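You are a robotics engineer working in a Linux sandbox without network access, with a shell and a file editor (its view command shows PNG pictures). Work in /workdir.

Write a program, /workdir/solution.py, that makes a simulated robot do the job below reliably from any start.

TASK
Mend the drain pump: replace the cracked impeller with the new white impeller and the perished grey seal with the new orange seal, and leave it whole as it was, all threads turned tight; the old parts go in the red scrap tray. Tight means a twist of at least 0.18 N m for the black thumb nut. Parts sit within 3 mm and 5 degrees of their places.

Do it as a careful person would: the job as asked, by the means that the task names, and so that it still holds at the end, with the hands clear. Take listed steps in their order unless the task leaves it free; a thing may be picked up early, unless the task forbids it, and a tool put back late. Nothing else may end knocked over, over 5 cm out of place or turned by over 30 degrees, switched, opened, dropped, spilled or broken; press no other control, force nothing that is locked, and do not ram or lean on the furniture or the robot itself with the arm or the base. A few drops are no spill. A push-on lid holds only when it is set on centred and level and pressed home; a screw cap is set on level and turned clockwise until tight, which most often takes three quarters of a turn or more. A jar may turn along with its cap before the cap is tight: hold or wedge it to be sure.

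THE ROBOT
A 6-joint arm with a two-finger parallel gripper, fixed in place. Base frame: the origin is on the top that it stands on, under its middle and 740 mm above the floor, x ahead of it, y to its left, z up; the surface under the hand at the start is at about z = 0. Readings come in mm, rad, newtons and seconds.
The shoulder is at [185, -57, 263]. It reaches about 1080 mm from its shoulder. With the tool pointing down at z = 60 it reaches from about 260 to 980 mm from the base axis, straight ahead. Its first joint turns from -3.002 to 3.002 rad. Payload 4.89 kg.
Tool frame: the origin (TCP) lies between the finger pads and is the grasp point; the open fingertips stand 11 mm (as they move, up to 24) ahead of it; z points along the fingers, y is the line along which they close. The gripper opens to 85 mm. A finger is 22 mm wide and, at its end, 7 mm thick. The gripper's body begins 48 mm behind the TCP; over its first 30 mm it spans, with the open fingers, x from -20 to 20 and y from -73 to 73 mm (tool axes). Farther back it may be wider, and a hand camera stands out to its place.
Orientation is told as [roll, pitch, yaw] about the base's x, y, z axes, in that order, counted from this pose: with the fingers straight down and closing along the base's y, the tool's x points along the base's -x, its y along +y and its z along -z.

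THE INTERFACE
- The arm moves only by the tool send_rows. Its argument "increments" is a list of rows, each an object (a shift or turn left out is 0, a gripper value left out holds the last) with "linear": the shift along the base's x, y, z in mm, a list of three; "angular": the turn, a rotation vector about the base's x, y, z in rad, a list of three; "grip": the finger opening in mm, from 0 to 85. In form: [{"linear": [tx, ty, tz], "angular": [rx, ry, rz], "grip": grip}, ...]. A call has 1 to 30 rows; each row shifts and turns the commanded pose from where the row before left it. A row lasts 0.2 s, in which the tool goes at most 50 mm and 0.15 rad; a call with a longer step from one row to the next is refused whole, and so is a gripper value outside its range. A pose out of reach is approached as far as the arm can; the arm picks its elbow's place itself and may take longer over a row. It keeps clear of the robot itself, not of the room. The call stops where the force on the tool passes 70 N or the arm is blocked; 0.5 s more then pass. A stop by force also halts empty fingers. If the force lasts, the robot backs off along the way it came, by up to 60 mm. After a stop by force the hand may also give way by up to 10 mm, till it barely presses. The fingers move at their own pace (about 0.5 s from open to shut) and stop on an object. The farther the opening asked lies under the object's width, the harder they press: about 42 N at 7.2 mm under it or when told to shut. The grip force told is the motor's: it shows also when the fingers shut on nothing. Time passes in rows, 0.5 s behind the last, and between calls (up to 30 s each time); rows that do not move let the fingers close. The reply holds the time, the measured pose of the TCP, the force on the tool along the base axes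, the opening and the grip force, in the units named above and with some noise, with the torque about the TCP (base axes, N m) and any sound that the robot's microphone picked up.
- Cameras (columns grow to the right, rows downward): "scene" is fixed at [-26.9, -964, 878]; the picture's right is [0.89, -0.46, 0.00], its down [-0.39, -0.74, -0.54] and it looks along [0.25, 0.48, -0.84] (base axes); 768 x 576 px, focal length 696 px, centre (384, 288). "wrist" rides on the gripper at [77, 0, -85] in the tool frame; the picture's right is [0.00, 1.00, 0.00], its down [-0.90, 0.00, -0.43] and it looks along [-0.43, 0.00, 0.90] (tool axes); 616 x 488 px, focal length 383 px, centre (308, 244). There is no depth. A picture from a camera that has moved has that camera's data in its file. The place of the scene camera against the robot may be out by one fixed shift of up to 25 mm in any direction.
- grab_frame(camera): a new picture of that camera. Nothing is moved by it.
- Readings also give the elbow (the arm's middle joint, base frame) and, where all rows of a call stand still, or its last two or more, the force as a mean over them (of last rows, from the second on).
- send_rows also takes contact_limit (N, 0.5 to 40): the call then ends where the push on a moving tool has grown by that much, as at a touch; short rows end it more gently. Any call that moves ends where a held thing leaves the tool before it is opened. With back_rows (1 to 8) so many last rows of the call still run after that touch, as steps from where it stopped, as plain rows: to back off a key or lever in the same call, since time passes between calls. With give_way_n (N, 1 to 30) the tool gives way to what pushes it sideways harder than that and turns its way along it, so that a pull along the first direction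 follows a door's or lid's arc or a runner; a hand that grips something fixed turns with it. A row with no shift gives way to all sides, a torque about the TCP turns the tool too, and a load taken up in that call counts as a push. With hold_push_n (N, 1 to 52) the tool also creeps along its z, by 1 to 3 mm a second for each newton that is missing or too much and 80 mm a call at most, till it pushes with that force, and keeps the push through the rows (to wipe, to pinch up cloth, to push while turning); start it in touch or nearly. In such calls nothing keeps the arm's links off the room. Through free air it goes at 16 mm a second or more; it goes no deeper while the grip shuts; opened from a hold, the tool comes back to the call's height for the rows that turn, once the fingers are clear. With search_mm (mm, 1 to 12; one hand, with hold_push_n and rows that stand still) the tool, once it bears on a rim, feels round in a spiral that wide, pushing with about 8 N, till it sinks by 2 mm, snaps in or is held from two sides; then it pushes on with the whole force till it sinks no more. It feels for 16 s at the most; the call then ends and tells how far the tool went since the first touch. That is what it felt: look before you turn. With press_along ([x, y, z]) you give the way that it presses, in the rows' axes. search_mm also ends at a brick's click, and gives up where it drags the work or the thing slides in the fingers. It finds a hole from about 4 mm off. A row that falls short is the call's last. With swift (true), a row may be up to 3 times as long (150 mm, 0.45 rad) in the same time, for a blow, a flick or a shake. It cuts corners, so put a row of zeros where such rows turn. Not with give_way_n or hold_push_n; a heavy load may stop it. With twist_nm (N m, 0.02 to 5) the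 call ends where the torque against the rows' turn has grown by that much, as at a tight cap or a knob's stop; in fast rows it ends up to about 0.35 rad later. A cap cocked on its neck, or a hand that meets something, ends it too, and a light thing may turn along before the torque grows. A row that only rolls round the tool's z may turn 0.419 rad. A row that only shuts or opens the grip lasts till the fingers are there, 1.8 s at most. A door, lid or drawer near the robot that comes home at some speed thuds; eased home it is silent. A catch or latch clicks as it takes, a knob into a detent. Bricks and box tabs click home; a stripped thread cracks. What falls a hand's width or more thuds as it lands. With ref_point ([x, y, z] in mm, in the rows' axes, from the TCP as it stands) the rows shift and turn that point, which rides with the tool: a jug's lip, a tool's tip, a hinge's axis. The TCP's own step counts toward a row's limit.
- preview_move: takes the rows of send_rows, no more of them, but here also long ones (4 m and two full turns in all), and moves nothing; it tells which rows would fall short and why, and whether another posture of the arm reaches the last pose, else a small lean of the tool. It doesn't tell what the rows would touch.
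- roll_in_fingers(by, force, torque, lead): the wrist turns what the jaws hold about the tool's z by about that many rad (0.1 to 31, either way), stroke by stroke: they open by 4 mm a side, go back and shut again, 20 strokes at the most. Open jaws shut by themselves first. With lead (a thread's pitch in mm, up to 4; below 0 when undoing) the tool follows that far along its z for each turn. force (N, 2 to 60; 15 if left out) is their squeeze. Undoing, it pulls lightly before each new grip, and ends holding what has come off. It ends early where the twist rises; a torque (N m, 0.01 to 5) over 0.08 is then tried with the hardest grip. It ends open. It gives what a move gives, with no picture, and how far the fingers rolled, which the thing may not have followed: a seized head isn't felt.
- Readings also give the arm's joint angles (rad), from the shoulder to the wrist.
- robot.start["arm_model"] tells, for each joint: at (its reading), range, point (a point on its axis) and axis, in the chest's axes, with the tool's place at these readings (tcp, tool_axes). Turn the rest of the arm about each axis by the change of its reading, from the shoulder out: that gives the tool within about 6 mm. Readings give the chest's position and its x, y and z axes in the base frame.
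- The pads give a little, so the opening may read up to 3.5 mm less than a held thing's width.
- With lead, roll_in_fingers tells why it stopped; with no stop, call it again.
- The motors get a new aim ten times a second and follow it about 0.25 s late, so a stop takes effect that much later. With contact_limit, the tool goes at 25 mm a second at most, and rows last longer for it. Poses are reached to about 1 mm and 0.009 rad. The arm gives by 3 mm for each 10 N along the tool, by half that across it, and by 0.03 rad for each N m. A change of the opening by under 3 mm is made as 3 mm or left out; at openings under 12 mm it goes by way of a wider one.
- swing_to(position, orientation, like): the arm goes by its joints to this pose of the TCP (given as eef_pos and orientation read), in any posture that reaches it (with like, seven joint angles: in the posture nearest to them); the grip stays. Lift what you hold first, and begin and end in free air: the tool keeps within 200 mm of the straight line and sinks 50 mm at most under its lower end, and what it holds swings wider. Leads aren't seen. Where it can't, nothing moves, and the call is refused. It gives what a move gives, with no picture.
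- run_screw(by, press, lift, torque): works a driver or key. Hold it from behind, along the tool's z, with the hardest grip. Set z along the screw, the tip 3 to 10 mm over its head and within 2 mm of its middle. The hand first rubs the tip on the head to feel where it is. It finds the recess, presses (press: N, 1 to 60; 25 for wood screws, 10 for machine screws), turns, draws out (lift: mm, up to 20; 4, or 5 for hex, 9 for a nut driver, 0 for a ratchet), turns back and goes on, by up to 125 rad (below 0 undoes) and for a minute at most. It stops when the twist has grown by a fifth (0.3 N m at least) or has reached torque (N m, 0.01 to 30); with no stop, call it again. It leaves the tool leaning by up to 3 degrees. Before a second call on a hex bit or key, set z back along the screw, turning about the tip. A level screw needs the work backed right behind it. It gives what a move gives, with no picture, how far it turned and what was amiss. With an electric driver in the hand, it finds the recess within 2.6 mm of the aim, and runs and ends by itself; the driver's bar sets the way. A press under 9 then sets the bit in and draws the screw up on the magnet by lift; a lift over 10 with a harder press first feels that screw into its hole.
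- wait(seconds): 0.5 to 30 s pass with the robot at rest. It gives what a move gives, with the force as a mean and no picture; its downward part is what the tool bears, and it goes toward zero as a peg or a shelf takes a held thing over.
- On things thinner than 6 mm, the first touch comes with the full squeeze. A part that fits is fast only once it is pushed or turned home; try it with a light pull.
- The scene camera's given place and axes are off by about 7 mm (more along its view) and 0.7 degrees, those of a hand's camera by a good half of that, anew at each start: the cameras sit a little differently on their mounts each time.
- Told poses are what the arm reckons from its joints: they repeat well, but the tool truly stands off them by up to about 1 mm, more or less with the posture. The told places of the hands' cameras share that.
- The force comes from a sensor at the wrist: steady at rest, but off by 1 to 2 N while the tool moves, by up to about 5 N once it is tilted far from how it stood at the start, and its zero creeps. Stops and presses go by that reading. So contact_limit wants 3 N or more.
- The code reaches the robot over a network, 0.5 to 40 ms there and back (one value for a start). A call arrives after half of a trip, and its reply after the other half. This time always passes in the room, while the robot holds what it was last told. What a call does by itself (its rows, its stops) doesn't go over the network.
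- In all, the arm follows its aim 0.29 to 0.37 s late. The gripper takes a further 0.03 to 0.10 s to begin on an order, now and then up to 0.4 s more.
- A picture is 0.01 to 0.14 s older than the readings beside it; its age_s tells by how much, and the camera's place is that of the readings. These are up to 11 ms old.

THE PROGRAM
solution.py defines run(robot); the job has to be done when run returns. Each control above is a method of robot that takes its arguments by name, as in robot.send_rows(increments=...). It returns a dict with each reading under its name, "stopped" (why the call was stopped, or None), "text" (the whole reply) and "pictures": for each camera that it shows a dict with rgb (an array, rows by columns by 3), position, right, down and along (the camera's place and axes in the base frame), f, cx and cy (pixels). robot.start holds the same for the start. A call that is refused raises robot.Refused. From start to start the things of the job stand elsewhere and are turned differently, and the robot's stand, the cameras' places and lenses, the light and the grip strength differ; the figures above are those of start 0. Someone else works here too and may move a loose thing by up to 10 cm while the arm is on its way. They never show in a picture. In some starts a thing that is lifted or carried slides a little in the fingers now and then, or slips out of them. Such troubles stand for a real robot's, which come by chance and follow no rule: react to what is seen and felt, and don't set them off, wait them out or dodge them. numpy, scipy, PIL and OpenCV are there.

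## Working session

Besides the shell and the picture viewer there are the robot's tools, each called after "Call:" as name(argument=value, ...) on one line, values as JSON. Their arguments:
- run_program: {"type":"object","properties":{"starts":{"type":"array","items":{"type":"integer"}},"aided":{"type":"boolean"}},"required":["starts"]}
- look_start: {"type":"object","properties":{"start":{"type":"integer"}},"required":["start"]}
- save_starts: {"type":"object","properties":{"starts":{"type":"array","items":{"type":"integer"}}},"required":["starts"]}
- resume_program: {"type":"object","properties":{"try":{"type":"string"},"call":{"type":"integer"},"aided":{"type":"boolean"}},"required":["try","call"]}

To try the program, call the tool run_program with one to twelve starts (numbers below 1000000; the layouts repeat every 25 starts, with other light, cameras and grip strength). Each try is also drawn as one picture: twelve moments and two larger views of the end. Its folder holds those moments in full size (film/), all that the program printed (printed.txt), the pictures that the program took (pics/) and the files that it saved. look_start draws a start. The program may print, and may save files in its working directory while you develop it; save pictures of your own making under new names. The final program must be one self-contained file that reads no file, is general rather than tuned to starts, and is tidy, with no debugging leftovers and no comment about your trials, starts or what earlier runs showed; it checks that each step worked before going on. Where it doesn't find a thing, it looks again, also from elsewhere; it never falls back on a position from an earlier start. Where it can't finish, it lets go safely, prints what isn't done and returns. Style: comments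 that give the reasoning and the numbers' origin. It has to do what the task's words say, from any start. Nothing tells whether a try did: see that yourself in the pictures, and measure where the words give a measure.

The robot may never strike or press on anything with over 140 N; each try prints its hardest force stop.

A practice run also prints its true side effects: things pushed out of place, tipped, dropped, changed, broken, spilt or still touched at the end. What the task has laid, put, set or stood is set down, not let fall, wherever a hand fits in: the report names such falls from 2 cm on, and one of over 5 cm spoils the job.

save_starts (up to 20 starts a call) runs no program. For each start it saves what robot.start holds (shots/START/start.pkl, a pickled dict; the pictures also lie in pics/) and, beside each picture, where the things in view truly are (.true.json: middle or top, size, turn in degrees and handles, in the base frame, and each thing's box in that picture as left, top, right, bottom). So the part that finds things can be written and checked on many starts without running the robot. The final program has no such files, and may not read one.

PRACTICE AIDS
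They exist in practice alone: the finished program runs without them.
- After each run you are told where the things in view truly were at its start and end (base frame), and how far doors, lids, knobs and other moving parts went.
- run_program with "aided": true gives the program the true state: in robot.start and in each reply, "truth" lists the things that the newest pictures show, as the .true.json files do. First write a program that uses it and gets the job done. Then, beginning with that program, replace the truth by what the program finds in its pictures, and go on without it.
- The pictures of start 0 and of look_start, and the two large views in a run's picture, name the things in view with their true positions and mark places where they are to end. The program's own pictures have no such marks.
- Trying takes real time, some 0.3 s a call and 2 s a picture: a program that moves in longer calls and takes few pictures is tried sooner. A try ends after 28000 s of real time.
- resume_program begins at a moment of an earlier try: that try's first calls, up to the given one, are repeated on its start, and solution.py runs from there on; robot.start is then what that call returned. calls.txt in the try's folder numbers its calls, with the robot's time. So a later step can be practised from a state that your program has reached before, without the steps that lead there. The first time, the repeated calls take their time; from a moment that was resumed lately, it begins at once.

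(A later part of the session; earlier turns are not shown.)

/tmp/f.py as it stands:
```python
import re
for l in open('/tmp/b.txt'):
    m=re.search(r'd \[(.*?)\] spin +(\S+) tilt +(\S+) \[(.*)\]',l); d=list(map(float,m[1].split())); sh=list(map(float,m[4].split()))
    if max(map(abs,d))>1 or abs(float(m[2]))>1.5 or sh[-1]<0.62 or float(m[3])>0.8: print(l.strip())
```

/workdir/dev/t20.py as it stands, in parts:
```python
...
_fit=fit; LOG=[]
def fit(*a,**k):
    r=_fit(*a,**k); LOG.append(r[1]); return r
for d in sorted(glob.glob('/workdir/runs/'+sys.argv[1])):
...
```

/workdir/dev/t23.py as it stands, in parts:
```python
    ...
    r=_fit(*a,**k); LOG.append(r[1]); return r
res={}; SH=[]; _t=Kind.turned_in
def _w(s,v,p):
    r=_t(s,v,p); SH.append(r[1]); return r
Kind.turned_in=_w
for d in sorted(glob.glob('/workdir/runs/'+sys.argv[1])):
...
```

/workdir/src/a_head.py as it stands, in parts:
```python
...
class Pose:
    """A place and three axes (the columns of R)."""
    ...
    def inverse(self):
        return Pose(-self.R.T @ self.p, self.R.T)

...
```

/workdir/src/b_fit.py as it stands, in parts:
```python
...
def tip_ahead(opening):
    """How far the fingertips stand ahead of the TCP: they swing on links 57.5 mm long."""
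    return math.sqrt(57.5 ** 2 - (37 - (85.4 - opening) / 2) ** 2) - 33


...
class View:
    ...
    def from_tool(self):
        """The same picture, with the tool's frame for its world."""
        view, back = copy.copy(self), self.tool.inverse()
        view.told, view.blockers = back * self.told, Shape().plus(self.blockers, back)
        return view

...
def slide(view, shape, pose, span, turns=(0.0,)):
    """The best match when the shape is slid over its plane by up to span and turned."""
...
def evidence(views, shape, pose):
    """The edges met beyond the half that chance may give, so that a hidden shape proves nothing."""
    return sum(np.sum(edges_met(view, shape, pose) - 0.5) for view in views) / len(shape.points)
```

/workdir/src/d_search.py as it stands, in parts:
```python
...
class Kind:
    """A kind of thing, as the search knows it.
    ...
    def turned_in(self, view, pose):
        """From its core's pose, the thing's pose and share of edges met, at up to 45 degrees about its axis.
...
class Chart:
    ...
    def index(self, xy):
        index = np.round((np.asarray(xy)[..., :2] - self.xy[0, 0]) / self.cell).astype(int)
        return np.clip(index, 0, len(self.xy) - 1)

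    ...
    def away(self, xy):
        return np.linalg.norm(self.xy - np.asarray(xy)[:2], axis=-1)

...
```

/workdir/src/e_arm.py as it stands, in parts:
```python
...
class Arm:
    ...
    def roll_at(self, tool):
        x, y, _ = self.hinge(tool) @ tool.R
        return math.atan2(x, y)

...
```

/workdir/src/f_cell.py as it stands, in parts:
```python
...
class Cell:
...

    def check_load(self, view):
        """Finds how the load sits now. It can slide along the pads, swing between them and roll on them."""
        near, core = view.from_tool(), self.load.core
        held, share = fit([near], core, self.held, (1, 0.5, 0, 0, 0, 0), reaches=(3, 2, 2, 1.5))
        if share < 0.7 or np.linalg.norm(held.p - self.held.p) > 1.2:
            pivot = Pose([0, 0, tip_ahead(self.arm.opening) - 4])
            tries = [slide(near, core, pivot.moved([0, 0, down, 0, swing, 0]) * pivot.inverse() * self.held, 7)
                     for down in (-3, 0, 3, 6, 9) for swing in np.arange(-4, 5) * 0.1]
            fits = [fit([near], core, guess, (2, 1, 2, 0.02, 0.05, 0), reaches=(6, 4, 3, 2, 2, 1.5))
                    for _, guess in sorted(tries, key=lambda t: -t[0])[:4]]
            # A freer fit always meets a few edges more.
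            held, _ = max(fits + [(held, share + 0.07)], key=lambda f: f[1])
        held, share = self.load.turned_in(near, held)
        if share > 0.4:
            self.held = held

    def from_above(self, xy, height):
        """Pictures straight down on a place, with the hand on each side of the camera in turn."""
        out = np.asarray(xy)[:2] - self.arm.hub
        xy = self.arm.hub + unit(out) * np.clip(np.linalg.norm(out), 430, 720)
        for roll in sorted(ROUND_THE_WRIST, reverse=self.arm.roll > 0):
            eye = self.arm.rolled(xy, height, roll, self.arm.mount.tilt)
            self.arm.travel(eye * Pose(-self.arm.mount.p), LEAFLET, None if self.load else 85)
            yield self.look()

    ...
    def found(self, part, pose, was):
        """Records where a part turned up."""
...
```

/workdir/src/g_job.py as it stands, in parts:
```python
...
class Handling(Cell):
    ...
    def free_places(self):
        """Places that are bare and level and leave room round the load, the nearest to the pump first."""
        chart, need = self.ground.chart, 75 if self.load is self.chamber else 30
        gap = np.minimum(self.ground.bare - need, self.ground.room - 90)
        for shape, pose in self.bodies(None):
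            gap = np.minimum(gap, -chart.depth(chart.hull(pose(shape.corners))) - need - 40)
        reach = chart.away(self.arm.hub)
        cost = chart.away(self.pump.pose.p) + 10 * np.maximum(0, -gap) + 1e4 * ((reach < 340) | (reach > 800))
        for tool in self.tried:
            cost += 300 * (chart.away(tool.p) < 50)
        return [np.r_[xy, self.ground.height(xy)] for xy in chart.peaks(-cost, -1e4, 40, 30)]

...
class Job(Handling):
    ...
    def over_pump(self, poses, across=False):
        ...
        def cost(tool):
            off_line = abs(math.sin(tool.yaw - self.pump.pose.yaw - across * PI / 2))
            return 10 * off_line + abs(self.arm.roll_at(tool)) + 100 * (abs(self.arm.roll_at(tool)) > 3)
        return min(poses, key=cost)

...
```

```bash
cd /workdir
python3 - <<'EOF'
def sub(p, a, b):
    s=open(p).read()
    assert s.count(a)==1, (p,a,s.count(a))
    open(p,'w').write(s.replace(a,b))
g='src/g_job.py'
sub(g,'''            return 10 * off_line + abs(self.arm.roll_at(tool)) + 100 * (abs(self.arm.roll_at(tool)) > 3)
''','''            roll = self.arm.roll_at(tool)
            # Of two that are as good the nearer wins, or the hand would swing to and fro between them.
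            return 10 * off_line + abs(roll) + 0.1 * abs(roll - self.arm.roll) + 100 * (abs(roll) > 3)
''')
sub(g,'''        cost = chart.away(self.pump.pose.p) + 10 * np.maximum(0, -gap) + 1e4 * ((reach < 340) | (reach > 800))
''','''        # The hand moves most freely at middling reach, and well ahead of the mast behind the arm.
        cramped = np.max([400 - reach, reach - 750, self.arm.hub[0] + 50 - chart.xy[..., 0], 0 * reach], 0)
        cost = chart.away(self.pump.pose.p) + 10 * np.maximum(0, -gap) + 3 * cramped + 1e4 * (reach < 340)
''')
f='src/f_cell.py'
s=open(f).read()
a=s.index("    def check_load(self, view):"); b=s.index("    def from_above(self, xy, height):")
s=s[:a]+'''    def check_load(self, view):
        """Finds how the load sits now. It can slide along the pads, swing between them and roll on them."""
        near, part = view.from_tool(), self.load

        def fitted(guess, freedom, reaches):
            return part.turned_in(near, fit([near], part.core, guess, freedom, reaches=reaches)[0])

        def merit(found):
            # One picture tells little of depth, so a larger move has to be borne out by more edges.
            moved = np.linalg.norm(found[0](part.shape.corners) - self.held(part.shape.corners), axis=1).max()
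            return evidence([near], part.shape, found[0]) - 0.008 * min(moved, 6)

        fits = [fitted(self.held, (1, 0.5, 0, 0, 0, 0), (3, 2, 2, 1.5))]
        if fits[0][1] < 0.7 or np.linalg.norm(fits[0][0].p - self.held.p) > 1.2:
            pivot = Pose([0, 0, tip_ahead(self.arm.opening) - 4])
            tries = [slide(near, part.core, pivot.moved([0, 0, down, 0, swing, 0]) * pivot.inverse() * self.held, 7)
                     for down in (-3, 0, 3, 6, 9) for swing in np.arange(-4, 5) * 0.1]
            fits += [fitted(guess, (2, 1, 2, 0.02, 0.05, 0), (6, 4, 3, 2, 2, 1.5))
                     for _, guess in sorted(tries, key=lambda t: -t[0])[:4]]
        held, share = max(fits, key=merit)
        if share > 0.4:
            self.held = held

'''+s[b:]
open(f,'w').write(s)
s=open('dev/t20.py').read()
s=s.replace("""def fit(*a,**k):
    r=_fit(*a,**k); LOG.append(r[1]); return r""","""_t=Kind.turned_in
def _w(s,v,p):
    r=_t(s,v,p); LOG.extend([r[1],evidence([v],s.shape,r[0])]); return r
Kind.turned_in=_w""")
open('dev/t20.py','w').write(s)
EOF
sed -i 's/sh\[-1\]<0.62/max(sh[::2])<0.62/' /tmp/f.py
python3 dev/t20.py '02[23]*' > /tmp/a.txt & python3 dev/t20.py '02[56]*' > /tmp/b.txt; wait; cat /tmp/a.txt >> /tmp/b.txt; python3 /tmp/f.py
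```

```text
025_start25 258 perished sea d [ 1.9   0.18 -1.92] spin  -0.2 tilt  1.8 [0.51 0.   0.84 0.15 0.83 0.14 0.83 0.14 0.67 0.07] 0.3s
025_start25 377 chamber      d [ 1.71  0.46 -0.01] spin  -3.8 tilt  2.4 [0.57 0.04 0.53 0.02 0.95 0.29 0.95 0.29 0.95 0.29] 1.0s
025_start25 384 chamber      d [-0.24 -0.11  0.  ] spin  -4.8 tilt  0.0 [0.92 0.26] 0.2s
025_start25 392 chamber      d [ 0.21  0.52 -1.05] spin  -3.7 tilt  0.6 [ 0.69  0.12  0.94  0.28  0.94  0.28  0.94  0.28  0.49 -0.01] 1.0s
025_start25 400 chamber      d [ 2.32 -0.26 -0.29] spin  -1.5 tilt  2.3 [ 0.55  0.03  0.52  0.01  0.92  0.26  0.92  0.26  0.49 -0.01] 1.0s
025_start26 69 first thumb  d [-0.38  0.37 -0.77] spin  -0.0 tilt  2.0 [0.62 0.05 0.76 0.11 0.76 0.11 0.76 0.11 0.52 0.01] 0.2s
025_start26 125 second thumb d [-0.28  0.17 -0.43] spin  -0.0 tilt  1.4 [0.64 0.05 0.76 0.11 0.76 0.11 0.76 0.11 0.76 0.11] 0.2s
025_start27 60 first thumb  d [ 0.75  0.23 -1.08] spin   0.0 tilt  0.8 [0.66 0.06 0.79 0.11 0.74 0.09 0.81 0.12 0.65 0.06] 0.2s
025_start27 67 first thumb  d [ 0.13 -0.19 -6.31] spin  -0.0 tilt  1.0 [ 0.15 -0.13  0.94  0.18  0.96  0.18  0.96  0.18  0.96  0.18] 0.2s
025_start29 219 perished sea d [ 1.19 -0.02  0.  ] spin  -0.0 tilt  0.0 [0.87 0.16] 0.0s
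025_start37 125 second thumb d [ 0.37 -0.07 -1.64] spin   0.0 tilt  0.7 [0.67 0.07 0.79 0.11 0.78 0.11 0.87 0.15 0.78 0.11] 0.2s
025_start39 326 new impeller d [ 0.06 -0.18  0.  ] spin -12.1 tilt  0.0 [0.79 0.12] 0.1s
025_start39 361 chamber      d [-0.08 -0.45  0.  ] spin  -1.6 tilt  0.0 [0.74 0.16] 0.2s
025_start39 368 chamber      d [-1.74 -0.09  0.15] spin  -0.1 tilt  2.0 [0.67 0.12 0.94 0.29 0.94 0.29 0.94 0.29 0.94 0.29] 1.2s
025_start43 123 second thumb d [-0.   -0.06 -3.33] spin  -0.0 tilt  1.5 [ 0.44 -0.02  0.79  0.11  0.9   0.15  0.81  0.12  0.81  0.12] 0.2s
025_start43 287 new impeller d [-0.32 -0.02  0.  ] spin -12.8 tilt  0.0 [0.8  0.12] 0.1s
025_start47 76 first thumb  d [ 0.55 -0.26 -1.24] spin   0.0 tilt  0.9 [0.64 0.05 0.85 0.14 0.79 0.11 0.85 0.14 0.85 0.14] 0.2s
026_start25 66 first thumb  d [ 1.5   0.01 -2.23] spin  -0.0 tilt  0.7 [0.69 0.08 0.78 0.11 0.76 0.11 0.76 0.11 0.76 0.11] 0.2s
026_start33 136 second thumb d [-0.12 -0.1  -1.56] spin  -0.0 tilt  0.8 [0.65 0.06 0.84 0.14 0.82 0.13 0.84 0.14 0.84 0.14] 0.2s
026_start33 239 cracked impe d [-0.21 -0.35  0.  ] spin  18.0 tilt  0.0 [0.85 0.14] 0.0s
026_start33 387 chamber      d [-0.07  0.11  0.  ] spin  -3.3 tilt  0.0 [0.7  0.14] 0.2s
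026_start34 75 first thumb  d [ 0.75  0.1  -1.87] spin   0.0 tilt  0.5 [0.69 0.08 0.89 0.16 0.89 0.16 0.89 0.16 0.87 0.15] 0.2s
026_start35 356 first thumb  d [ 0.94  0.03 -1.29] spin  -0.0 tilt  0.2 [ 0.67  0.07  0.75  0.1   0.75  0.1   0.48 -0.01  0.48 -0.01] 0.2s
026_start36 66 first thumb  d [ 0.36  0.14 -1.38] spin  -0.0 tilt  0.6 [0.65 0.06 0.82 0.13 0.82 0.13 0.82 0.13 0.82 0.13] 0.2s
026_start36 123 second thumb d [-0.41  0.06 -0.98] spin  -0.0 tilt  1.1 [0.65 0.06 0.85 0.13 0.87 0.14 0.85 0.13 0.85 0.13] 0.2s
026_start36 255 cracked impe d [-0.43  0.02  1.36] spin  -0.7 tilt  0.4 [0.66 0.07 0.72 0.09 0.7  0.09 0.72 0.09 0.71 0.09] 0.3s
026_start36 265 cracked impe d [-0.5   0.19  1.95] spin   0.4 tilt  1.9 [0.69 0.08 0.76 0.11 0.75 0.1  0.69 0.08 0.76 0.11] 0.3s
026_start38 460 second thumb d [ 0.47  0.17 -1.86] spin  -0.0 tilt  0.6 [0.67 0.07 0.71 0.09 0.71 0.09 0.77 0.11 0.76 0.11] 0.2s
026_start41 66 first thumb  d [ 0.9  -0.23 -1.97] spin   0.0 tilt  0.7 [0.64 0.05 0.75 0.1  0.59 0.04 0.75 0.1  0.75 0.1 ] 0.2s
026_start41 126 second thumb d [ 0.57 -0.02 -1.86] spin  -0.0 tilt  0.6 [0.64 0.05 0.82 0.13 0.82 0.13 0.82 0.13 0.82 0.13] 0.2s
026_start41 192 chamber      d [0.3  0.12 0.63] spin  -3.5 tilt  1.8 [0.61 0.07 0.95 0.28 0.95 0.28 0.95 0.28 0.52 0.01] 1.0s
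026_start42 240 new seal     d [1.18 0.12 2.12] spin  -0.1 tilt  3.2 [0.61 0.04 0.96 0.18 0.96 0.18 0.96 0.18 0.96 0.18] 0.3s
026_start42 324 chamber      d [-0.95 -0.35  0.14] spin  -1.3 tilt  1.7 [ 0.61  0.08  0.92  0.29  0.92  0.29  0.92  0.29  0.41 -0.06] 1.1s
026_start43 68 first thumb  d [-0.4   0.3  -0.56] spin   0.0 tilt  1.6 [0.68 0.07 0.71 0.09 0.71 0.09 0.71 0.09 0.71 0.09] 0.2s
026_start43 190 cracked impe d [ 0.47 -0.14  0.96] spin  -0.9 tilt  2.1 [0.69 0.08 0.73 0.1  0.78 0.12 0.78 0.12 0.79 0.12] 0.3s
026_start44 67 first thumb  d [-0.02 -0.14 -1.31] spin  -0.0 tilt  0.9 [0.67 0.07 0.78 0.11 0.78 0.11 0.76 0.11 0.76 0.11] 0.2s
026_start44 181 cracked impe d [ 0.17 -0.21  0.  ] spin  -6.1 tilt  0.0 [0.76 0.11] 0.1s
022_start15 70 first thumb  d [ 0.78 -0.53 -1.14] spin   0.0 tilt  0.8 [0.67 0.07 0.69 0.08 0.69 0.08 0.76 0.11 0.62 0.05] 0.2s
022_start15 257 perished sea d [-1.08 -0.85  0.  ] spin  -0.0 tilt  0.0 [0.89 0.15 0.68 0.06 0.87 0.14 0.67 0.06 0.61 0.04] 0.3s
022_start15 263 perished sea d [-10.     0.36   7.54] spin   0.2 tilt 17.6 [ 0.41 -0.03  0.72  0.07  0.73  0.08  0.73  0.08  0.73  0.08] 0.3s
022_start15 276 perished sea d [-3.7  -5.72  1.76] spin  -0.5 tilt  1.3 [ 0.38 -0.04  0.81  0.09  0.81  0.09  0.8   0.09  0.76  0.08] 0.3s
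022_start15 282 perished sea d [ 6.2   4.32 -9.49] spin  -0.1 tilt  8.9 [0.62 0.03 0.84 0.1  0.84 0.1  0.54 0.01 0.61 0.03] 0.3s
022_start15 342 new seal     d [1.07 0.08 0.  ] spin  -0.0 tilt  0.0 [0.93 0.17] 0.0s
022_start15 455 first thumb  d [-0.12  0.64 -0.52] spin  -0.0 tilt  1.3 [0.69 0.08 0.75 0.1  0.75 0.1  0.75 0.1  0.75 0.1 ] 0.2s
022_start17 64 first thumb  d [-0.77  0.17 -0.41] spin  -0.0 tilt  1.7 [0.67 0.07 0.77 0.1  0.77 0.1  0.77 0.1  0.77 0.1 ] 0.2s
022_start17 70 first thumb  d [-1.14 -0.    0.  ] spin  -0.0 tilt  0.0 [0.75 0.09] 0.0s
022_start17 125 second thumb d [ 0.48  0.08 -2.13] spin  -0.0 tilt  0.1 [0.64 0.05 0.76 0.11 0.76 0.11 0.76 0.11 0.76 0.11] 0.2s
022_start17 154 chamber      d [-1.   -0.19  0.42] spin  -4.0 tilt  1.4 [ 0.6   0.07  0.95  0.3   0.95  0.3   0.95  0.3   0.37 -0.07] 1.1s yawerr -0.0 tilt 1.4/2
022_start17 289 new impeller d [0.05 0.38 0.  ] spin  12.8 tilt  0.0 [0.72 0.09] 0.1s yawerr 0.7 tilt 0.2/0
022_start17 319 chamber      d [-0.17  0.16  0.  ] spin  -2.3 tilt  0.0 [0.91 0.26] 0.2s yawerr -0.4 tilt 0.0/0
022_start19 234 new seal     d [1.15 0.31 0.  ] spin   0.0 tilt  0.0 [0.97 0.18] 0.0s
022_start20 65 first thumb  d [ 1.16  0.08 -2.13] spin   0.0 tilt  0.6 [0.6  0.04 0.78 0.11 0.78 0.11 0.78 0.11 0.78 0.11] 0.2s
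022_start24 61 first thumb  d [ 0.9  -0.26 -1.83] spin   0.0 tilt  0.8 [0.62 0.05 0.75 0.1  0.75 0.1  0.75 0.1  0.61 0.04] 0.2s
022_start24 67 first thumb  d [-1.59  0.45  1.25] spin  -0.0 tilt  1.7 [0.69 0.08 0.71 0.08 0.76 0.11 0.73 0.09 0.73 0.09] 0.2s
022_start24 240 new seal     d [ 1.22 -0.03  0.  ] spin  -0.0 tilt  0.0 [0.95 0.17 0.95 0.17 0.95 0.17 0.95 0.17 0.95 0.17] 0.4s
022_start8 67 first thumb  d [ 0.3  -0.04 -1.27] spin  -0.0 tilt  1.0 [0.69 0.07 0.75 0.1  0.73 0.09 0.76 0.11 0.75 0.1 ] 0.2s
022_start8 271 cracked impe d [-1.41  0.2  -0.68] spin  -0.1 tilt  0.2 [0.74 0.1  0.78 0.11 0.76 0.1  0.77 0.11 0.78 0.11] 0.3s yawerr 0.4 tilt 0.2/0
022_start8 337 new seal     d [ 0.97  0.19 -0.14] spin  -0.1 tilt  3.1 [0.69 0.08 0.95 0.18 0.95 0.18 0.96 0.18 0.96 0.18] 0.3s
022_start9 67 first thumb  d [ 1.13 -0.03 -1.99] spin   0.0 tilt  1.0 [0.61 0.04 0.78 0.11 0.78 0.11 0.64 0.05 0.78 0.11] 0.2s
022_start9 318 chamber      d [0.16 0.46 0.  ] spin   4.3 tilt  0.0 [0.72 0.15] 0.2s yawerr 0.4 tilt 0.2/2
023_start0 312 cracked impe d [ 1.13  0.18 -0.21] spin   0.1 tilt  1.6 [0.67 0.08 0.84 0.15 0.84 0.15 0.85 0.15 0.67 0.08] 0.3s yawerr -0.7 tilt 1.5/0
023_start0 537 first thumb  d [1.17 0.04 0.  ] spin  -0.0 tilt  0.0 [0.67 0.09 0.7  0.12 0.68 0.11 0.67 0.11 0.7  0.12] 0.2s
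023_start0 654 first thumb  d [ 0.28 -0.28 -0.19] spin  -0.6 tilt  3.0 [0.53 0.01 0.76 0.14 0.76 0.14 0.74 0.14 0.76 0.14] 0.2s
023_start1 393 new impeller d [ 0.78  0.15 -0.11] spin  -0.2 tilt  1.4 [0.66 0.07 0.75 0.11 0.76 0.11 0.75 0.11 0.75 0.11] 0.3s yawerr -0.1 tilt 1.4/0
023_start1 492 second thumb d [-0.18 -0.1  -0.39] spin   0.0 tilt  1.0 [0.69 0.08 0.76 0.11 0.76 0.11 0.8  0.12 0.8  0.12] 0.2s
023_start10 136 second thumb d [ 0.96  0.11 -1.57] spin  -0.0 tilt  0.5 [0.67 0.07 0.79 0.11 0.81 0.12 0.85 0.13 0.81 0.12] 0.2s
023_start10 167 second thumb d [-0.02  0.06 -1.51] spin  -0.0 tilt  0.8 [0.62 0.04 0.75 0.09 0.81 0.12 0.85 0.13 0.85 0.13] 0.2s
023_start10 709 first thumb  d [-1.16  0.05  2.92] spin   0.4 tilt  0.2 [ 0.46 -0.02  0.85  0.17  0.84  0.16  0.84  0.16  0.5   0.  ] 0.2s
023_start10 822 first thumb  d [-0.54 -0.81  3.42] spin   4.0 tilt  6.3 [0.6  0.04 0.66 0.07 0.68 0.07 0.84 0.14 0.71 0.09] 0.2s
023_start11 423 perished sea d [ 1.05 -0.16  0.  ] spin   0.0 tilt  0.0 [0.93 0.17] 0.0s
023_start11 604 first thumb  d [ 0.6  -0.07  1.02] spin   0.2 tilt  1.9 [0.69 0.08 0.66 0.06 0.55 0.02 0.76 0.11 0.78 0.11] 0.2s
023_start12 353 new impeller d [-0.6   0.45  1.67] spin  -0.1 tilt  1.2 [0.69 0.08 0.76 0.11 0.75 0.11 0.76 0.11 0.76 0.11] 0.3s yawerr -0.3 tilt 1.2/0
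023_start12 358 new impeller d [ 1.53 -0.07 -2.98] spin   0.6 tilt  0.9 [0.66 0.07 0.75 0.11 0.74 0.1  0.79 0.12 0.79 0.12] 0.3s yawerr 0.1 tilt 0.6/0
023_start14 63 first thumb  d [ 0.96  0.1  -2.04] spin  -0.0 tilt  0.2 [0.69 0.08 0.8  0.12 0.8  0.12 0.8  0.12 0.8  0.12] 0.2s
023_start14 91 first thumb  d [ 1.76  0.18 -2.3 ] spin  -2.1 tilt  1.5 [0.68 0.09 0.75 0.12 0.74 0.12 0.78 0.14 0.68 0.1 ] 0.2s
023_start2 242 cracked impe d [-1.15  0.57  0.44] spin  -0.8 tilt  0.7 [0.78 0.12 0.74 0.1  0.77 0.11 0.62 0.05 0.79 0.12] 0.3s yawerr -0.5 tilt 0.7/0
023_start2 304 cracked impe d [-0.74  0.19 -0.31] spin   0.5 tilt  3.3 [0.56 0.01 0.7  0.05 0.7  0.05 0.59 0.02 0.62 0.03] 0.3s yawerr -1.2 tilt 90.9/90
023_start2 510 first thumb  d [-2.62  0.22  7.  ] spin  -0.2 tilt  5.8 [ 0.11 -0.15  0.85  0.14  0.85  0.14  0.87  0.15  0.87  0.15] 0.2s
023_start22 504 second thumb d [ 0.7   0.01 -1.28] spin  -0.0 tilt  0.9 [0.68 0.08 0.82 0.14 0.8  0.13 0.8  0.13 0.8  0.13] 0.2s
023_start5 128 second thumb d [-0.33  0.25 -0.05] spin   0.0 tilt  1.9 [0.7  0.08 0.73 0.09 0.75 0.1  0.73 0.09 0.73 0.09] 0.2s
023_start5 154 second thumb d [ 1.09 -0.   -1.86] spin   0.0 tilt  0.2 [0.69 0.08 0.76 0.11 0.76 0.11 0.76 0.11 0.76 0.11] 0.2s
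023_start6 151 second thumb d [-0.64 -0.08 -1.09] spin   0.0 tilt  1.0 [0.69 0.08 0.87 0.15 0.84 0.14 0.89 0.16 0.87 0.15] 0.2s
023_start6 318 new seal     d [ 1.03 -0.44  0.18] spin   0.0 tilt  0.6 [0.96 0.19 0.97 0.19 0.97 0.19 0.97 0.19 0.97 0.19] 0.3s
023_start7 204 cracked impe d [-0.45  0.15 -1.48] spin  -0.6 tilt  0.5 [0.83 0.13 0.83 0.13 0.85 0.14 0.8  0.12 0.83 0.13] 0.3s yawerr 0.2 tilt 0.5/0
023_start7 265 perished sea d [ 0.37 -0.04 -0.04] spin  -0.4 tilt  2.2 [0.61 0.04 0.81 0.12 0.8  0.12 0.8  0.12 0.79 0.11] 0.3s
023_start7 547 second thumb d [ 1.34  0.51 -2.17] spin   0.1 tilt  0.6 [0.67 0.07 0.83 0.14 0.83 0.14 0.83 0.14 0.85 0.15] 0.2s
```

```bash
cd /workdir
python3 - <<'EOF'
f='src/f_cell.py'
s=open(f).read()
a=s.index("    def check_load(self, view):"); b=s.index("    def from_above(self, xy, height):")
s=s[:a]+'''    def check_load(self, view):
        """Finds how the load sits now. It can slide along the pads, swing between them and roll on them."""
        near, part, pivot = view.from_tool(), self.load, Pose([0, 0, tip_ahead(self.arm.opening) - 4])

        def fitted(guess, freedom, reaches, doubt):
            held, share = part.turned_in(near, fit([near], part.core, guess, freedom, reaches=reaches)[0])
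            return evidence([near], part.shape, held) - doubt, share, held

        fits = [fitted(self.held, (1, 0.5, 0, 0, 0, 0), (3, 2, 2, 1.5), 0)]
        tries = [slide(near, part.core, pivot.moved([0, 0, down, 0, swing, 0]) * pivot.inverse() * self.held, 7)
                 for down in (-3, 0, 3, 6, 9) for swing in np.arange(-4, 5) * 0.1]
        # A freer fit meets up to 4 in 100 edges more by chance.
        fits += [fitted(guess, (2, 1, 2, 0.02, 0.05, 0), (6, 4, 3, 2, 2, 1.5), 0.045)
                 for _, guess in sorted(tries, key=lambda t: -t[0])[:4]]
        _, share, held = max(fits, key=lambda f: f[0])
        if share > 0.4:
            self.held = held

'''+s[b:]
open(f,'w').write(s)
EOF
python3 dev/t20.py '02[23]*' > /tmp/a.txt & python3 dev/t20.py '02[56]*' > /tmp/b.txt; wait; cat /tmp/a.txt >> /tmp/b.txt; python3 /tmp/f.py | cut -c1-175; wc -l /tmp/b.txt
```

```text
025_start25 258 perished sea d [ 1.9   0.18 -1.92] spin  -0.2 tilt  1.8 [0.51 0.   0.84 0.15 0.83 0.14 0.83 0.14 0.67 0.07] 0.5s
025_start25 377 chamber      d [ 1.71  0.46 -0.  ] spin  -3.8 tilt  2.4 [0.57 0.04 0.53 0.02 0.95 0.29 0.95 0.29 0.95 0.29] 1.0s
025_start25 384 chamber      d [-0.24 -0.11  0.  ] spin  -4.8 tilt  0.0 [ 0.92  0.27  0.96  0.29  0.96  0.29  0.96  0.29  0.5  -0.  ] 1.0s
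025_start25 392 chamber      d [ 0.21  0.52 -1.07] spin  -3.7 tilt  0.6 [ 0.69  0.12  0.94  0.28  0.94  0.28  0.94  0.28  0.47 -0.02] 1.0s
025_start25 400 chamber      d [ 2.31 -0.26 -0.28] spin  -1.5 tilt  2.3 [0.54 0.03 0.52 0.01 0.92 0.26 0.92 0.26 0.58 0.05] 1.0s
025_start26 69 first thumb  d [-0.41  0.41 -0.74] spin   0.0 tilt  2.1 [0.62 0.05 0.76 0.11 0.76 0.11 0.76 0.11 0.52 0.01] 0.2s
025_start26 125 second thumb d [-0.23  0.21 -0.47] spin  -0.0 tilt  1.4 [0.64 0.05 0.76 0.11 0.76 0.11 0.76 0.11 0.76 0.11] 0.2s
025_start27 60 first thumb  d [ 0.75  0.23 -1.08] spin   0.0 tilt  0.8 [0.66 0.06 0.79 0.11 0.74 0.09 0.81 0.12 0.65 0.06] 0.2s
025_start27 67 first thumb  d [ 0.13 -0.19 -6.31] spin  -0.0 tilt  1.0 [ 0.15 -0.13  0.94  0.18  0.96  0.18  0.96  0.18  0.96  0.18] 0.2s
025_start28 133 second thumb d [ 1.2   0.16 -1.63] spin  -0.0 tilt  0.2 [0.72 0.08 0.83 0.13 0.85 0.14 0.83 0.13 0.83 0.13] 0.2s
025_start28 245 new seal     d [-1.08 -0.62  0.  ] spin   0.0 tilt  0.0 [0.98 0.18 0.98 0.19 0.98 0.19 0.98 0.19 0.98 0.19] 0.3s
025_start29 219 perished sea d [ 1.19 -0.02  0.  ] spin  -0.0 tilt  0.0 [0.87 0.16 0.91 0.17 0.91 0.17 0.91 0.17 0.62 0.05] 0.3s
025_start29 303 new impeller d [ 0.65  0.11 -3.2 ] spin  -0.7 tilt  8.3 [0.79 0.12 0.75 0.1  0.75 0.1  0.75 0.1  0.91 0.18] 0.3s
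025_start37 125 second thumb d [ 0.37 -0.07 -1.64] spin   0.0 tilt  0.7 [0.67 0.07 0.79 0.11 0.78 0.11 0.87 0.15 0.78 0.11] 0.2s
025_start39 125 second thumb d [ 0.03  0.06 -1.14] spin  -0.0 tilt  0.7 [0.71 0.08 0.8  0.12 0.87 0.15 0.82 0.13 0.8  0.12] 0.2s
025_start39 326 new impeller d [ 0.06 -0.18  0.  ] spin -12.1 tilt  0.0 [0.79 0.12 0.79 0.12 0.8  0.13 0.8  0.13 0.79 0.12] 0.3s
025_start39 361 chamber      d [-1.67 -0.53 -0.25] spin  -1.7 tilt  2.1 [ 0.74  0.16  0.95  0.29  0.95  0.29  0.95  0.29  0.36 -0.08] 1.1s
025_start43 123 second thumb d [-0.   -0.06 -3.33] spin  -0.0 tilt  1.5 [ 0.44 -0.02  0.79  0.11  0.9   0.15  0.81  0.12  0.81  0.12] 0.2s
025_start43 287 new impeller d [-0.32 -0.02  0.  ] spin -12.8 tilt  0.0 [0.8  0.12 0.76 0.11 0.77 0.11 0.77 0.11 0.77 0.11] 0.3s
025_start47 76 first thumb  d [ 0.65 -0.22 -1.35] spin   0.0 tilt  0.8 [0.64 0.05 0.85 0.14 0.79 0.11 0.85 0.14 0.85 0.14] 0.2s
026_start33 136 second thumb d [-0.07 -0.09 -1.62] spin  -0.0 tilt  0.8 [0.65 0.06 0.84 0.14 0.82 0.13 0.84 0.14 0.84 0.14] 0.2s
026_start33 239 cracked impe d [-0.21 -0.35  0.  ] spin  18.0 tilt  0.0 [0.85 0.14 0.86 0.15 0.86 0.15 0.86 0.15 0.82 0.14] 0.3s
026_start33 387 chamber      d [-1.53  0.05  0.23] spin  -3.3 tilt  1.7 [0.7  0.14 0.96 0.31 0.96 0.31 0.96 0.31 0.96 0.31] 1.1s
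026_start34 75 first thumb  d [ 0.76  0.1  -1.89] spin  -0.0 tilt  0.5 [0.69 0.08 0.89 0.16 0.89 0.16 0.89 0.16 0.87 0.15] 0.2s
026_start36 66 first thumb  d [ 0.44  0.15 -1.45] spin  -0.0 tilt  0.6 [0.65 0.06 0.82 0.13 0.82 0.13 0.82 0.13 0.82 0.13] 0.2s
026_start36 123 second thumb d [-0.41  0.06 -0.98] spin  -0.0 tilt  1.1 [0.65 0.06 0.85 0.13 0.87 0.14 0.85 0.13 0.85 0.13] 0.2s
026_start36 261 cracked impe d [-1.19 -0.01  2.16] spin  -0.1 tilt  1.2 [0.63 0.05 0.78 0.12 0.78 0.12 0.7  0.09 0.78 0.12] 0.3s
026_start38 125 second thumb d [ 0.22  0.36 -1.2 ] spin   0.0 tilt  0.8 [0.71 0.08 0.78 0.11 0.84 0.14 0.84 0.14 0.84 0.14] 0.2s
026_start38 191 cracked impe d [0.89 0.31 0.32] spin   0.3 tilt  1.9 [0.76 0.11 0.86 0.16 0.9  0.16 0.9  0.16 0.9  0.16] 0.3s
026_start39 129 second thumb d [ 0.31 -0.39 -1.53] spin  -0.0 tilt  0.7 [0.71 0.08 0.84 0.14 0.82 0.13 0.84 0.14 0.84 0.14] 0.2s
026_start41 126 second thumb d [ 0.59 -0.02 -1.88] spin  -0.0 tilt  0.7 [0.64 0.05 0.82 0.13 0.82 0.13 0.82 0.13 0.82 0.13] 0.2s
026_start41 192 chamber      d [ 0.47  0.16 -0.06] spin  -3.4 tilt  1.7 [0.65 0.1  0.95 0.28 0.95 0.28 0.95 0.28 0.52 0.01] 1.2s
026_start42 240 new seal     d [1.18 0.12 2.12] spin  -0.1 tilt  3.2 [0.61 0.04 0.96 0.18 0.96 0.18 0.96 0.18 0.96 0.18] 0.4s
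026_start42 324 chamber      d [-0.95 -0.35  0.14] spin  -1.3 tilt  1.7 [ 0.61  0.08  0.92  0.29  0.92  0.29  0.92  0.29  0.41 -0.06] 1.1s
026_start44 181 cracked impe d [ 0.17 -0.21  0.  ] spin  -6.1 tilt  0.0 [0.76 0.11 0.84 0.14 0.84 0.14 0.84 0.14 0.69 0.08] 0.3s
022_start15 257 perished sea d [-1.08 -0.85  0.  ] spin  -0.0 tilt  0.0 [0.89 0.15 0.68 0.06 0.87 0.14 0.67 0.06 0.61 0.04] 0.3s
022_start15 263 perished sea d [-10.     0.36   7.54] spin   0.2 tilt 17.6 [ 0.41 -0.03  0.72  0.07  0.73  0.08  0.73  0.08  0.73  0.08] 0.3s
022_start15 276 perished sea d [-3.7  -5.72  1.76] spin  -0.5 tilt  1.3 [ 0.38 -0.04  0.81  0.09  0.81  0.09  0.8   0.09  0.76  0.08] 0.3s
022_start15 280 perished sea d [  7.39   5.26 -10.25] spin  -0.4 tilt  9.5 [0.74 0.07 0.77 0.08 0.96 0.14 0.77 0.08 0.78 0.09] 0.3s
022_start15 342 new seal     d [1.07 0.08 0.  ] spin  -0.0 tilt  0.0 [0.93 0.17 0.95 0.18 0.96 0.18 0.95 0.17 0.95 0.18] 0.4s
022_start17 70 first thumb  d [-0.45  0.16 -1.69] spin  -0.0 tilt  1.9 [0.56 0.02 0.79 0.11 0.85 0.13 0.81 0.12 0.81 0.12] 0.2s
022_start17 125 second thumb d [ 0.51  0.09 -2.14] spin  -0.0 tilt  0.1 [0.64 0.05 0.76 0.11 0.76 0.11 0.76 0.11 0.76 0.11] 0.2s
022_start17 154 chamber      d [-1.   -0.19  0.42] spin  -4.0 tilt  1.4 [ 0.6   0.07  0.95  0.3   0.95  0.3   0.95  0.3   0.37 -0.07] 1.1s yawerr -0.0 tilt 1.4/2
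022_start17 238 new seal     d [-0.06  0.09  0.95] spin  -0.0 tilt  2.4 [0.72 0.09 0.92 0.16 0.92 0.16 0.92 0.16 0.92 0.16] 0.4s
022_start17 289 new impeller d [0.05 0.38 0.  ] spin  12.8 tilt  0.0 [0.72 0.09 0.75 0.1  0.72 0.09 0.72 0.09 0.72 0.09] 0.3s yawerr 0.7 tilt 0.2/0
022_start17 319 chamber      d [-0.17  0.16  0.  ] spin  -2.3 tilt  0.0 [ 0.91  0.26  0.92  0.27  0.92  0.26  0.92  0.27  0.4  -0.06] 1.1s yawerr -0.4 tilt 0.0/0
022_start19 68 first thumb  d [ 0.87 -0.07 -2.  ] spin  -0.0 tilt  0.5 [0.73 0.09 0.84 0.14 0.84 0.14 0.64 0.06 0.85 0.14] 0.2s
022_start19 126 second thumb d [ 0.76  0.31 -1.65] spin  -0.0 tilt  0.7 [0.71 0.08 0.87 0.15 0.87 0.15 0.87 0.15 0.87 0.15] 0.2s
022_start19 234 new seal     d [1.15 0.31 0.  ] spin   0.0 tilt  0.0 [0.97 0.18 0.96 0.18 0.96 0.18 0.96 0.18 0.96 0.18] 0.3s
022_start20 65 first thumb  d [ 1.19  0.1  -2.16] spin   0.0 tilt  0.5 [0.6  0.04 0.78 0.11 0.78 0.11 0.78 0.11 0.78 0.11] 0.2s
022_start22 239 new seal     d [ 0.86  0.29 -1.06] spin  -0.0 tilt  0.7 [0.86 0.15 0.88 0.16 0.98 0.2  0.98 0.2  0.98 0.2 ] 0.3s
022_start24 61 first thumb  d [ 0.91 -0.26 -1.83] spin   0.0 tilt  0.8 [0.62 0.05 0.75 0.1  0.75 0.1  0.75 0.1  0.61 0.04] 0.2s
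022_start24 240 new seal     d [ 1.22 -0.03  0.  ] spin  -0.0 tilt  0.0 [0.95 0.17 0.95 0.17 0.95 0.17 0.95 0.17 0.95 0.17] 0.3s
022_start24 289 new impeller d [ 1.13  0.18 -5.07] spin   0.1 tilt  9.4 [0.77 0.11 0.8  0.12 0.8  0.12 0.8  0.12 0.89 0.17] 0.3s yawerr -0.2 tilt 9.3/0
022_start8 271 cracked impe d [-1.8   0.23  0.  ] spin  -0.1 tilt  0.0 [0.74 0.1  0.78 0.11 0.76 0.1  0.77 0.11 0.78 0.11] 0.3s yawerr 0.4 tilt 0.0/0
022_start8 337 new seal     d [ 1.02  0.22 -0.24] spin  -0.1 tilt  3.1 [0.69 0.08 0.95 0.18 0.95 0.18 0.96 0.18 0.96 0.18] 0.3s
022_start9 67 first thumb  d [ 1.15 -0.03 -2.01] spin   0.0 tilt  1.0 [0.61 0.04 0.78 0.11 0.78 0.11 0.64 0.05 0.78 0.11] 0.2s
022_start9 124 second thumb d [-0.13 -0.22 -0.8 ] spin   0.0 tilt  1.1 [0.75 0.1  0.87 0.14 0.85 0.14 0.89 0.15 0.89 0.15] 0.2s
022_start9 318 chamber      d [-1.09  0.51 -0.12] spin   4.3 tilt  1.7 [0.72 0.15 0.92 0.29 0.92 0.29 0.92 0.29 0.92 0.29] 1.1s yawerr 0.4 tilt 1.7/2
023_start0 306 cracked impe d [-0.31 -0.21 -0.58] spin  -0.7 tilt  1.1 [0.82 0.13 0.93 0.17 0.94 0.18 0.94 0.18 0.93 0.17] 0.3s yawerr -1.1 tilt 1.1/0
023_start0 537 first thumb  d [1.17 0.04 0.  ] spin  -0.0 tilt  0.0 [0.67 0.09 0.7  0.12 0.68 0.11 0.67 0.11 0.7  0.12] 0.2s
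023_start0 654 first thumb  d [ 0.28 -0.28 -0.19] spin  -0.6 tilt  3.0 [0.53 0.01 0.76 0.14 0.76 0.14 0.74 0.14 0.76 0.14] 0.2s
023_start10 136 second thumb d [ 0.96  0.11 -1.57] spin  -0.0 tilt  0.5 [0.67 0.07 0.79 0.11 0.81 0.12 0.85 0.13 0.81 0.12] 0.2s
023_start10 167 second thumb d [ 0.04  0.05 -1.56] spin   0.0 tilt  0.8 [0.62 0.04 0.75 0.09 0.81 0.12 0.85 0.13 0.85 0.13] 0.2s
023_start10 709 first thumb  d [-1.16  0.05  2.92] spin   0.4 tilt  0.2 [ 0.46 -0.02  0.85  0.17  0.84  0.16  0.84  0.16  0.5   0.  ] 0.2s
023_start10 815 first thumb  d [-0.44 -0.25  3.41] spin   2.1 tilt  3.5 [0.73 0.09 0.87 0.15 0.58 0.03 0.78 0.11 0.6  0.04] 0.2s
023_start11 120 first thumb  d [ 1.02 -0.31 -1.42] spin  -0.1 tilt  0.2 [0.75 0.14 0.89 0.22 0.89 0.22 0.89 0.21 0.81 0.17] 0.2s
023_start11 423 perished sea d [ 1.05 -0.16  0.  ] spin   0.0 tilt  0.0 [0.93 0.17 0.92 0.16 0.92 0.16 0.92 0.16 0.92 0.16] 0.3s
023_start12 309 new seal     d [ 1.34  0.45 -2.05] spin   0.2 tilt  1.7 [0.7  0.08 0.89 0.16 0.91 0.16 0.88 0.15 0.89 0.15] 0.3s
023_start12 358 new impeller d [ 1.61 -0.1  -4.63] spin   0.3 tilt  8.6 [0.71 0.09 0.75 0.11 0.73 0.09 0.88 0.17 0.73 0.1 ] 0.3s yawerr -0.1 tilt 8.5/0
023_start14 91 first thumb  d [ 1.76  0.18 -2.3 ] spin  -2.1 tilt  1.5 [0.68 0.09 0.75 0.12 0.74 0.12 0.78 0.14 0.68 0.1 ] 0.2s
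023_start2 242 cracked impe d [-1.17  0.56  0.  ] spin  -0.7 tilt  0.0 [0.78 0.12 0.74 0.1  0.77 0.11 0.62 0.05 0.79 0.12] 0.3s yawerr -0.5 tilt 0.0/0
023_start2 510 first thumb  d [-2.62  0.22  7.  ] spin  -0.2 tilt  5.8 [ 0.11 -0.15  0.85  0.14  0.85  0.14  0.87  0.15  0.87  0.15] 0.2s
023_start22 131 second thumb d [ 0.48 -0.39 -1.62] spin  -0.0 tilt  0.7 [0.73 0.09 0.87 0.15 0.85 0.14 0.87 0.15 0.89 0.16] 0.2s
023_start22 504 second thumb d [ 0.7   0.01 -1.28] spin  -0.0 tilt  0.9 [0.68 0.08 0.82 0.14 0.8  0.13 0.8  0.13 0.8  0.13] 0.2s
023_start22 509 second thumb d [0.74 0.03 0.19] spin  -0.0 tilt  1.3 [0.82 0.14 0.94 0.2  0.92 0.19 0.92 0.19 0.95 0.2 ] 0.2s
023_start6 61 first thumb  d [ 0.51  0.09 -1.4 ] spin  -0.0 tilt  0.5 [0.76 0.11 0.91 0.16 0.89 0.16 0.91 0.16 0.89 0.16] 0.2s
023_start6 151 second thumb d [-0.64 -0.08 -1.09] spin   0.0 tilt  1.0 [0.69 0.08 0.87 0.15 0.84 0.14 0.89 0.16 0.87 0.15] 0.2s
023_start6 318 new seal     d [ 1.2 -0.3  0. ] spin   0.0 tilt  0.0 [0.96 0.19 0.97 0.19 0.97 0.19 0.97 0.19 0.97 0.19] 0.3s
023_start7 204 cracked impe d [-1.17  0.29  0.  ] spin  -0.7 tilt  0.0 [0.83 0.13 0.83 0.13 0.85 0.14 0.8  0.12 0.83 0.13] 0.3s yawerr 0.1 tilt 0.0/0
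023_start7 265 perished sea d [ 1.16  0.71 -2.91] spin  -0.3 tilt  1.2 [0.61 0.04 0.81 0.12 0.8  0.12 0.8  0.12 0.79 0.11] 0.3s
023_start7 547 second thumb d [ 1.34  0.51 -2.17] spin   0.1 tilt  0.6 [0.67 0.07 0.83 0.14 0.83 0.14 0.83 0.14 0.85 0.15] 0.2s
1112 /tmp/b.txt
```

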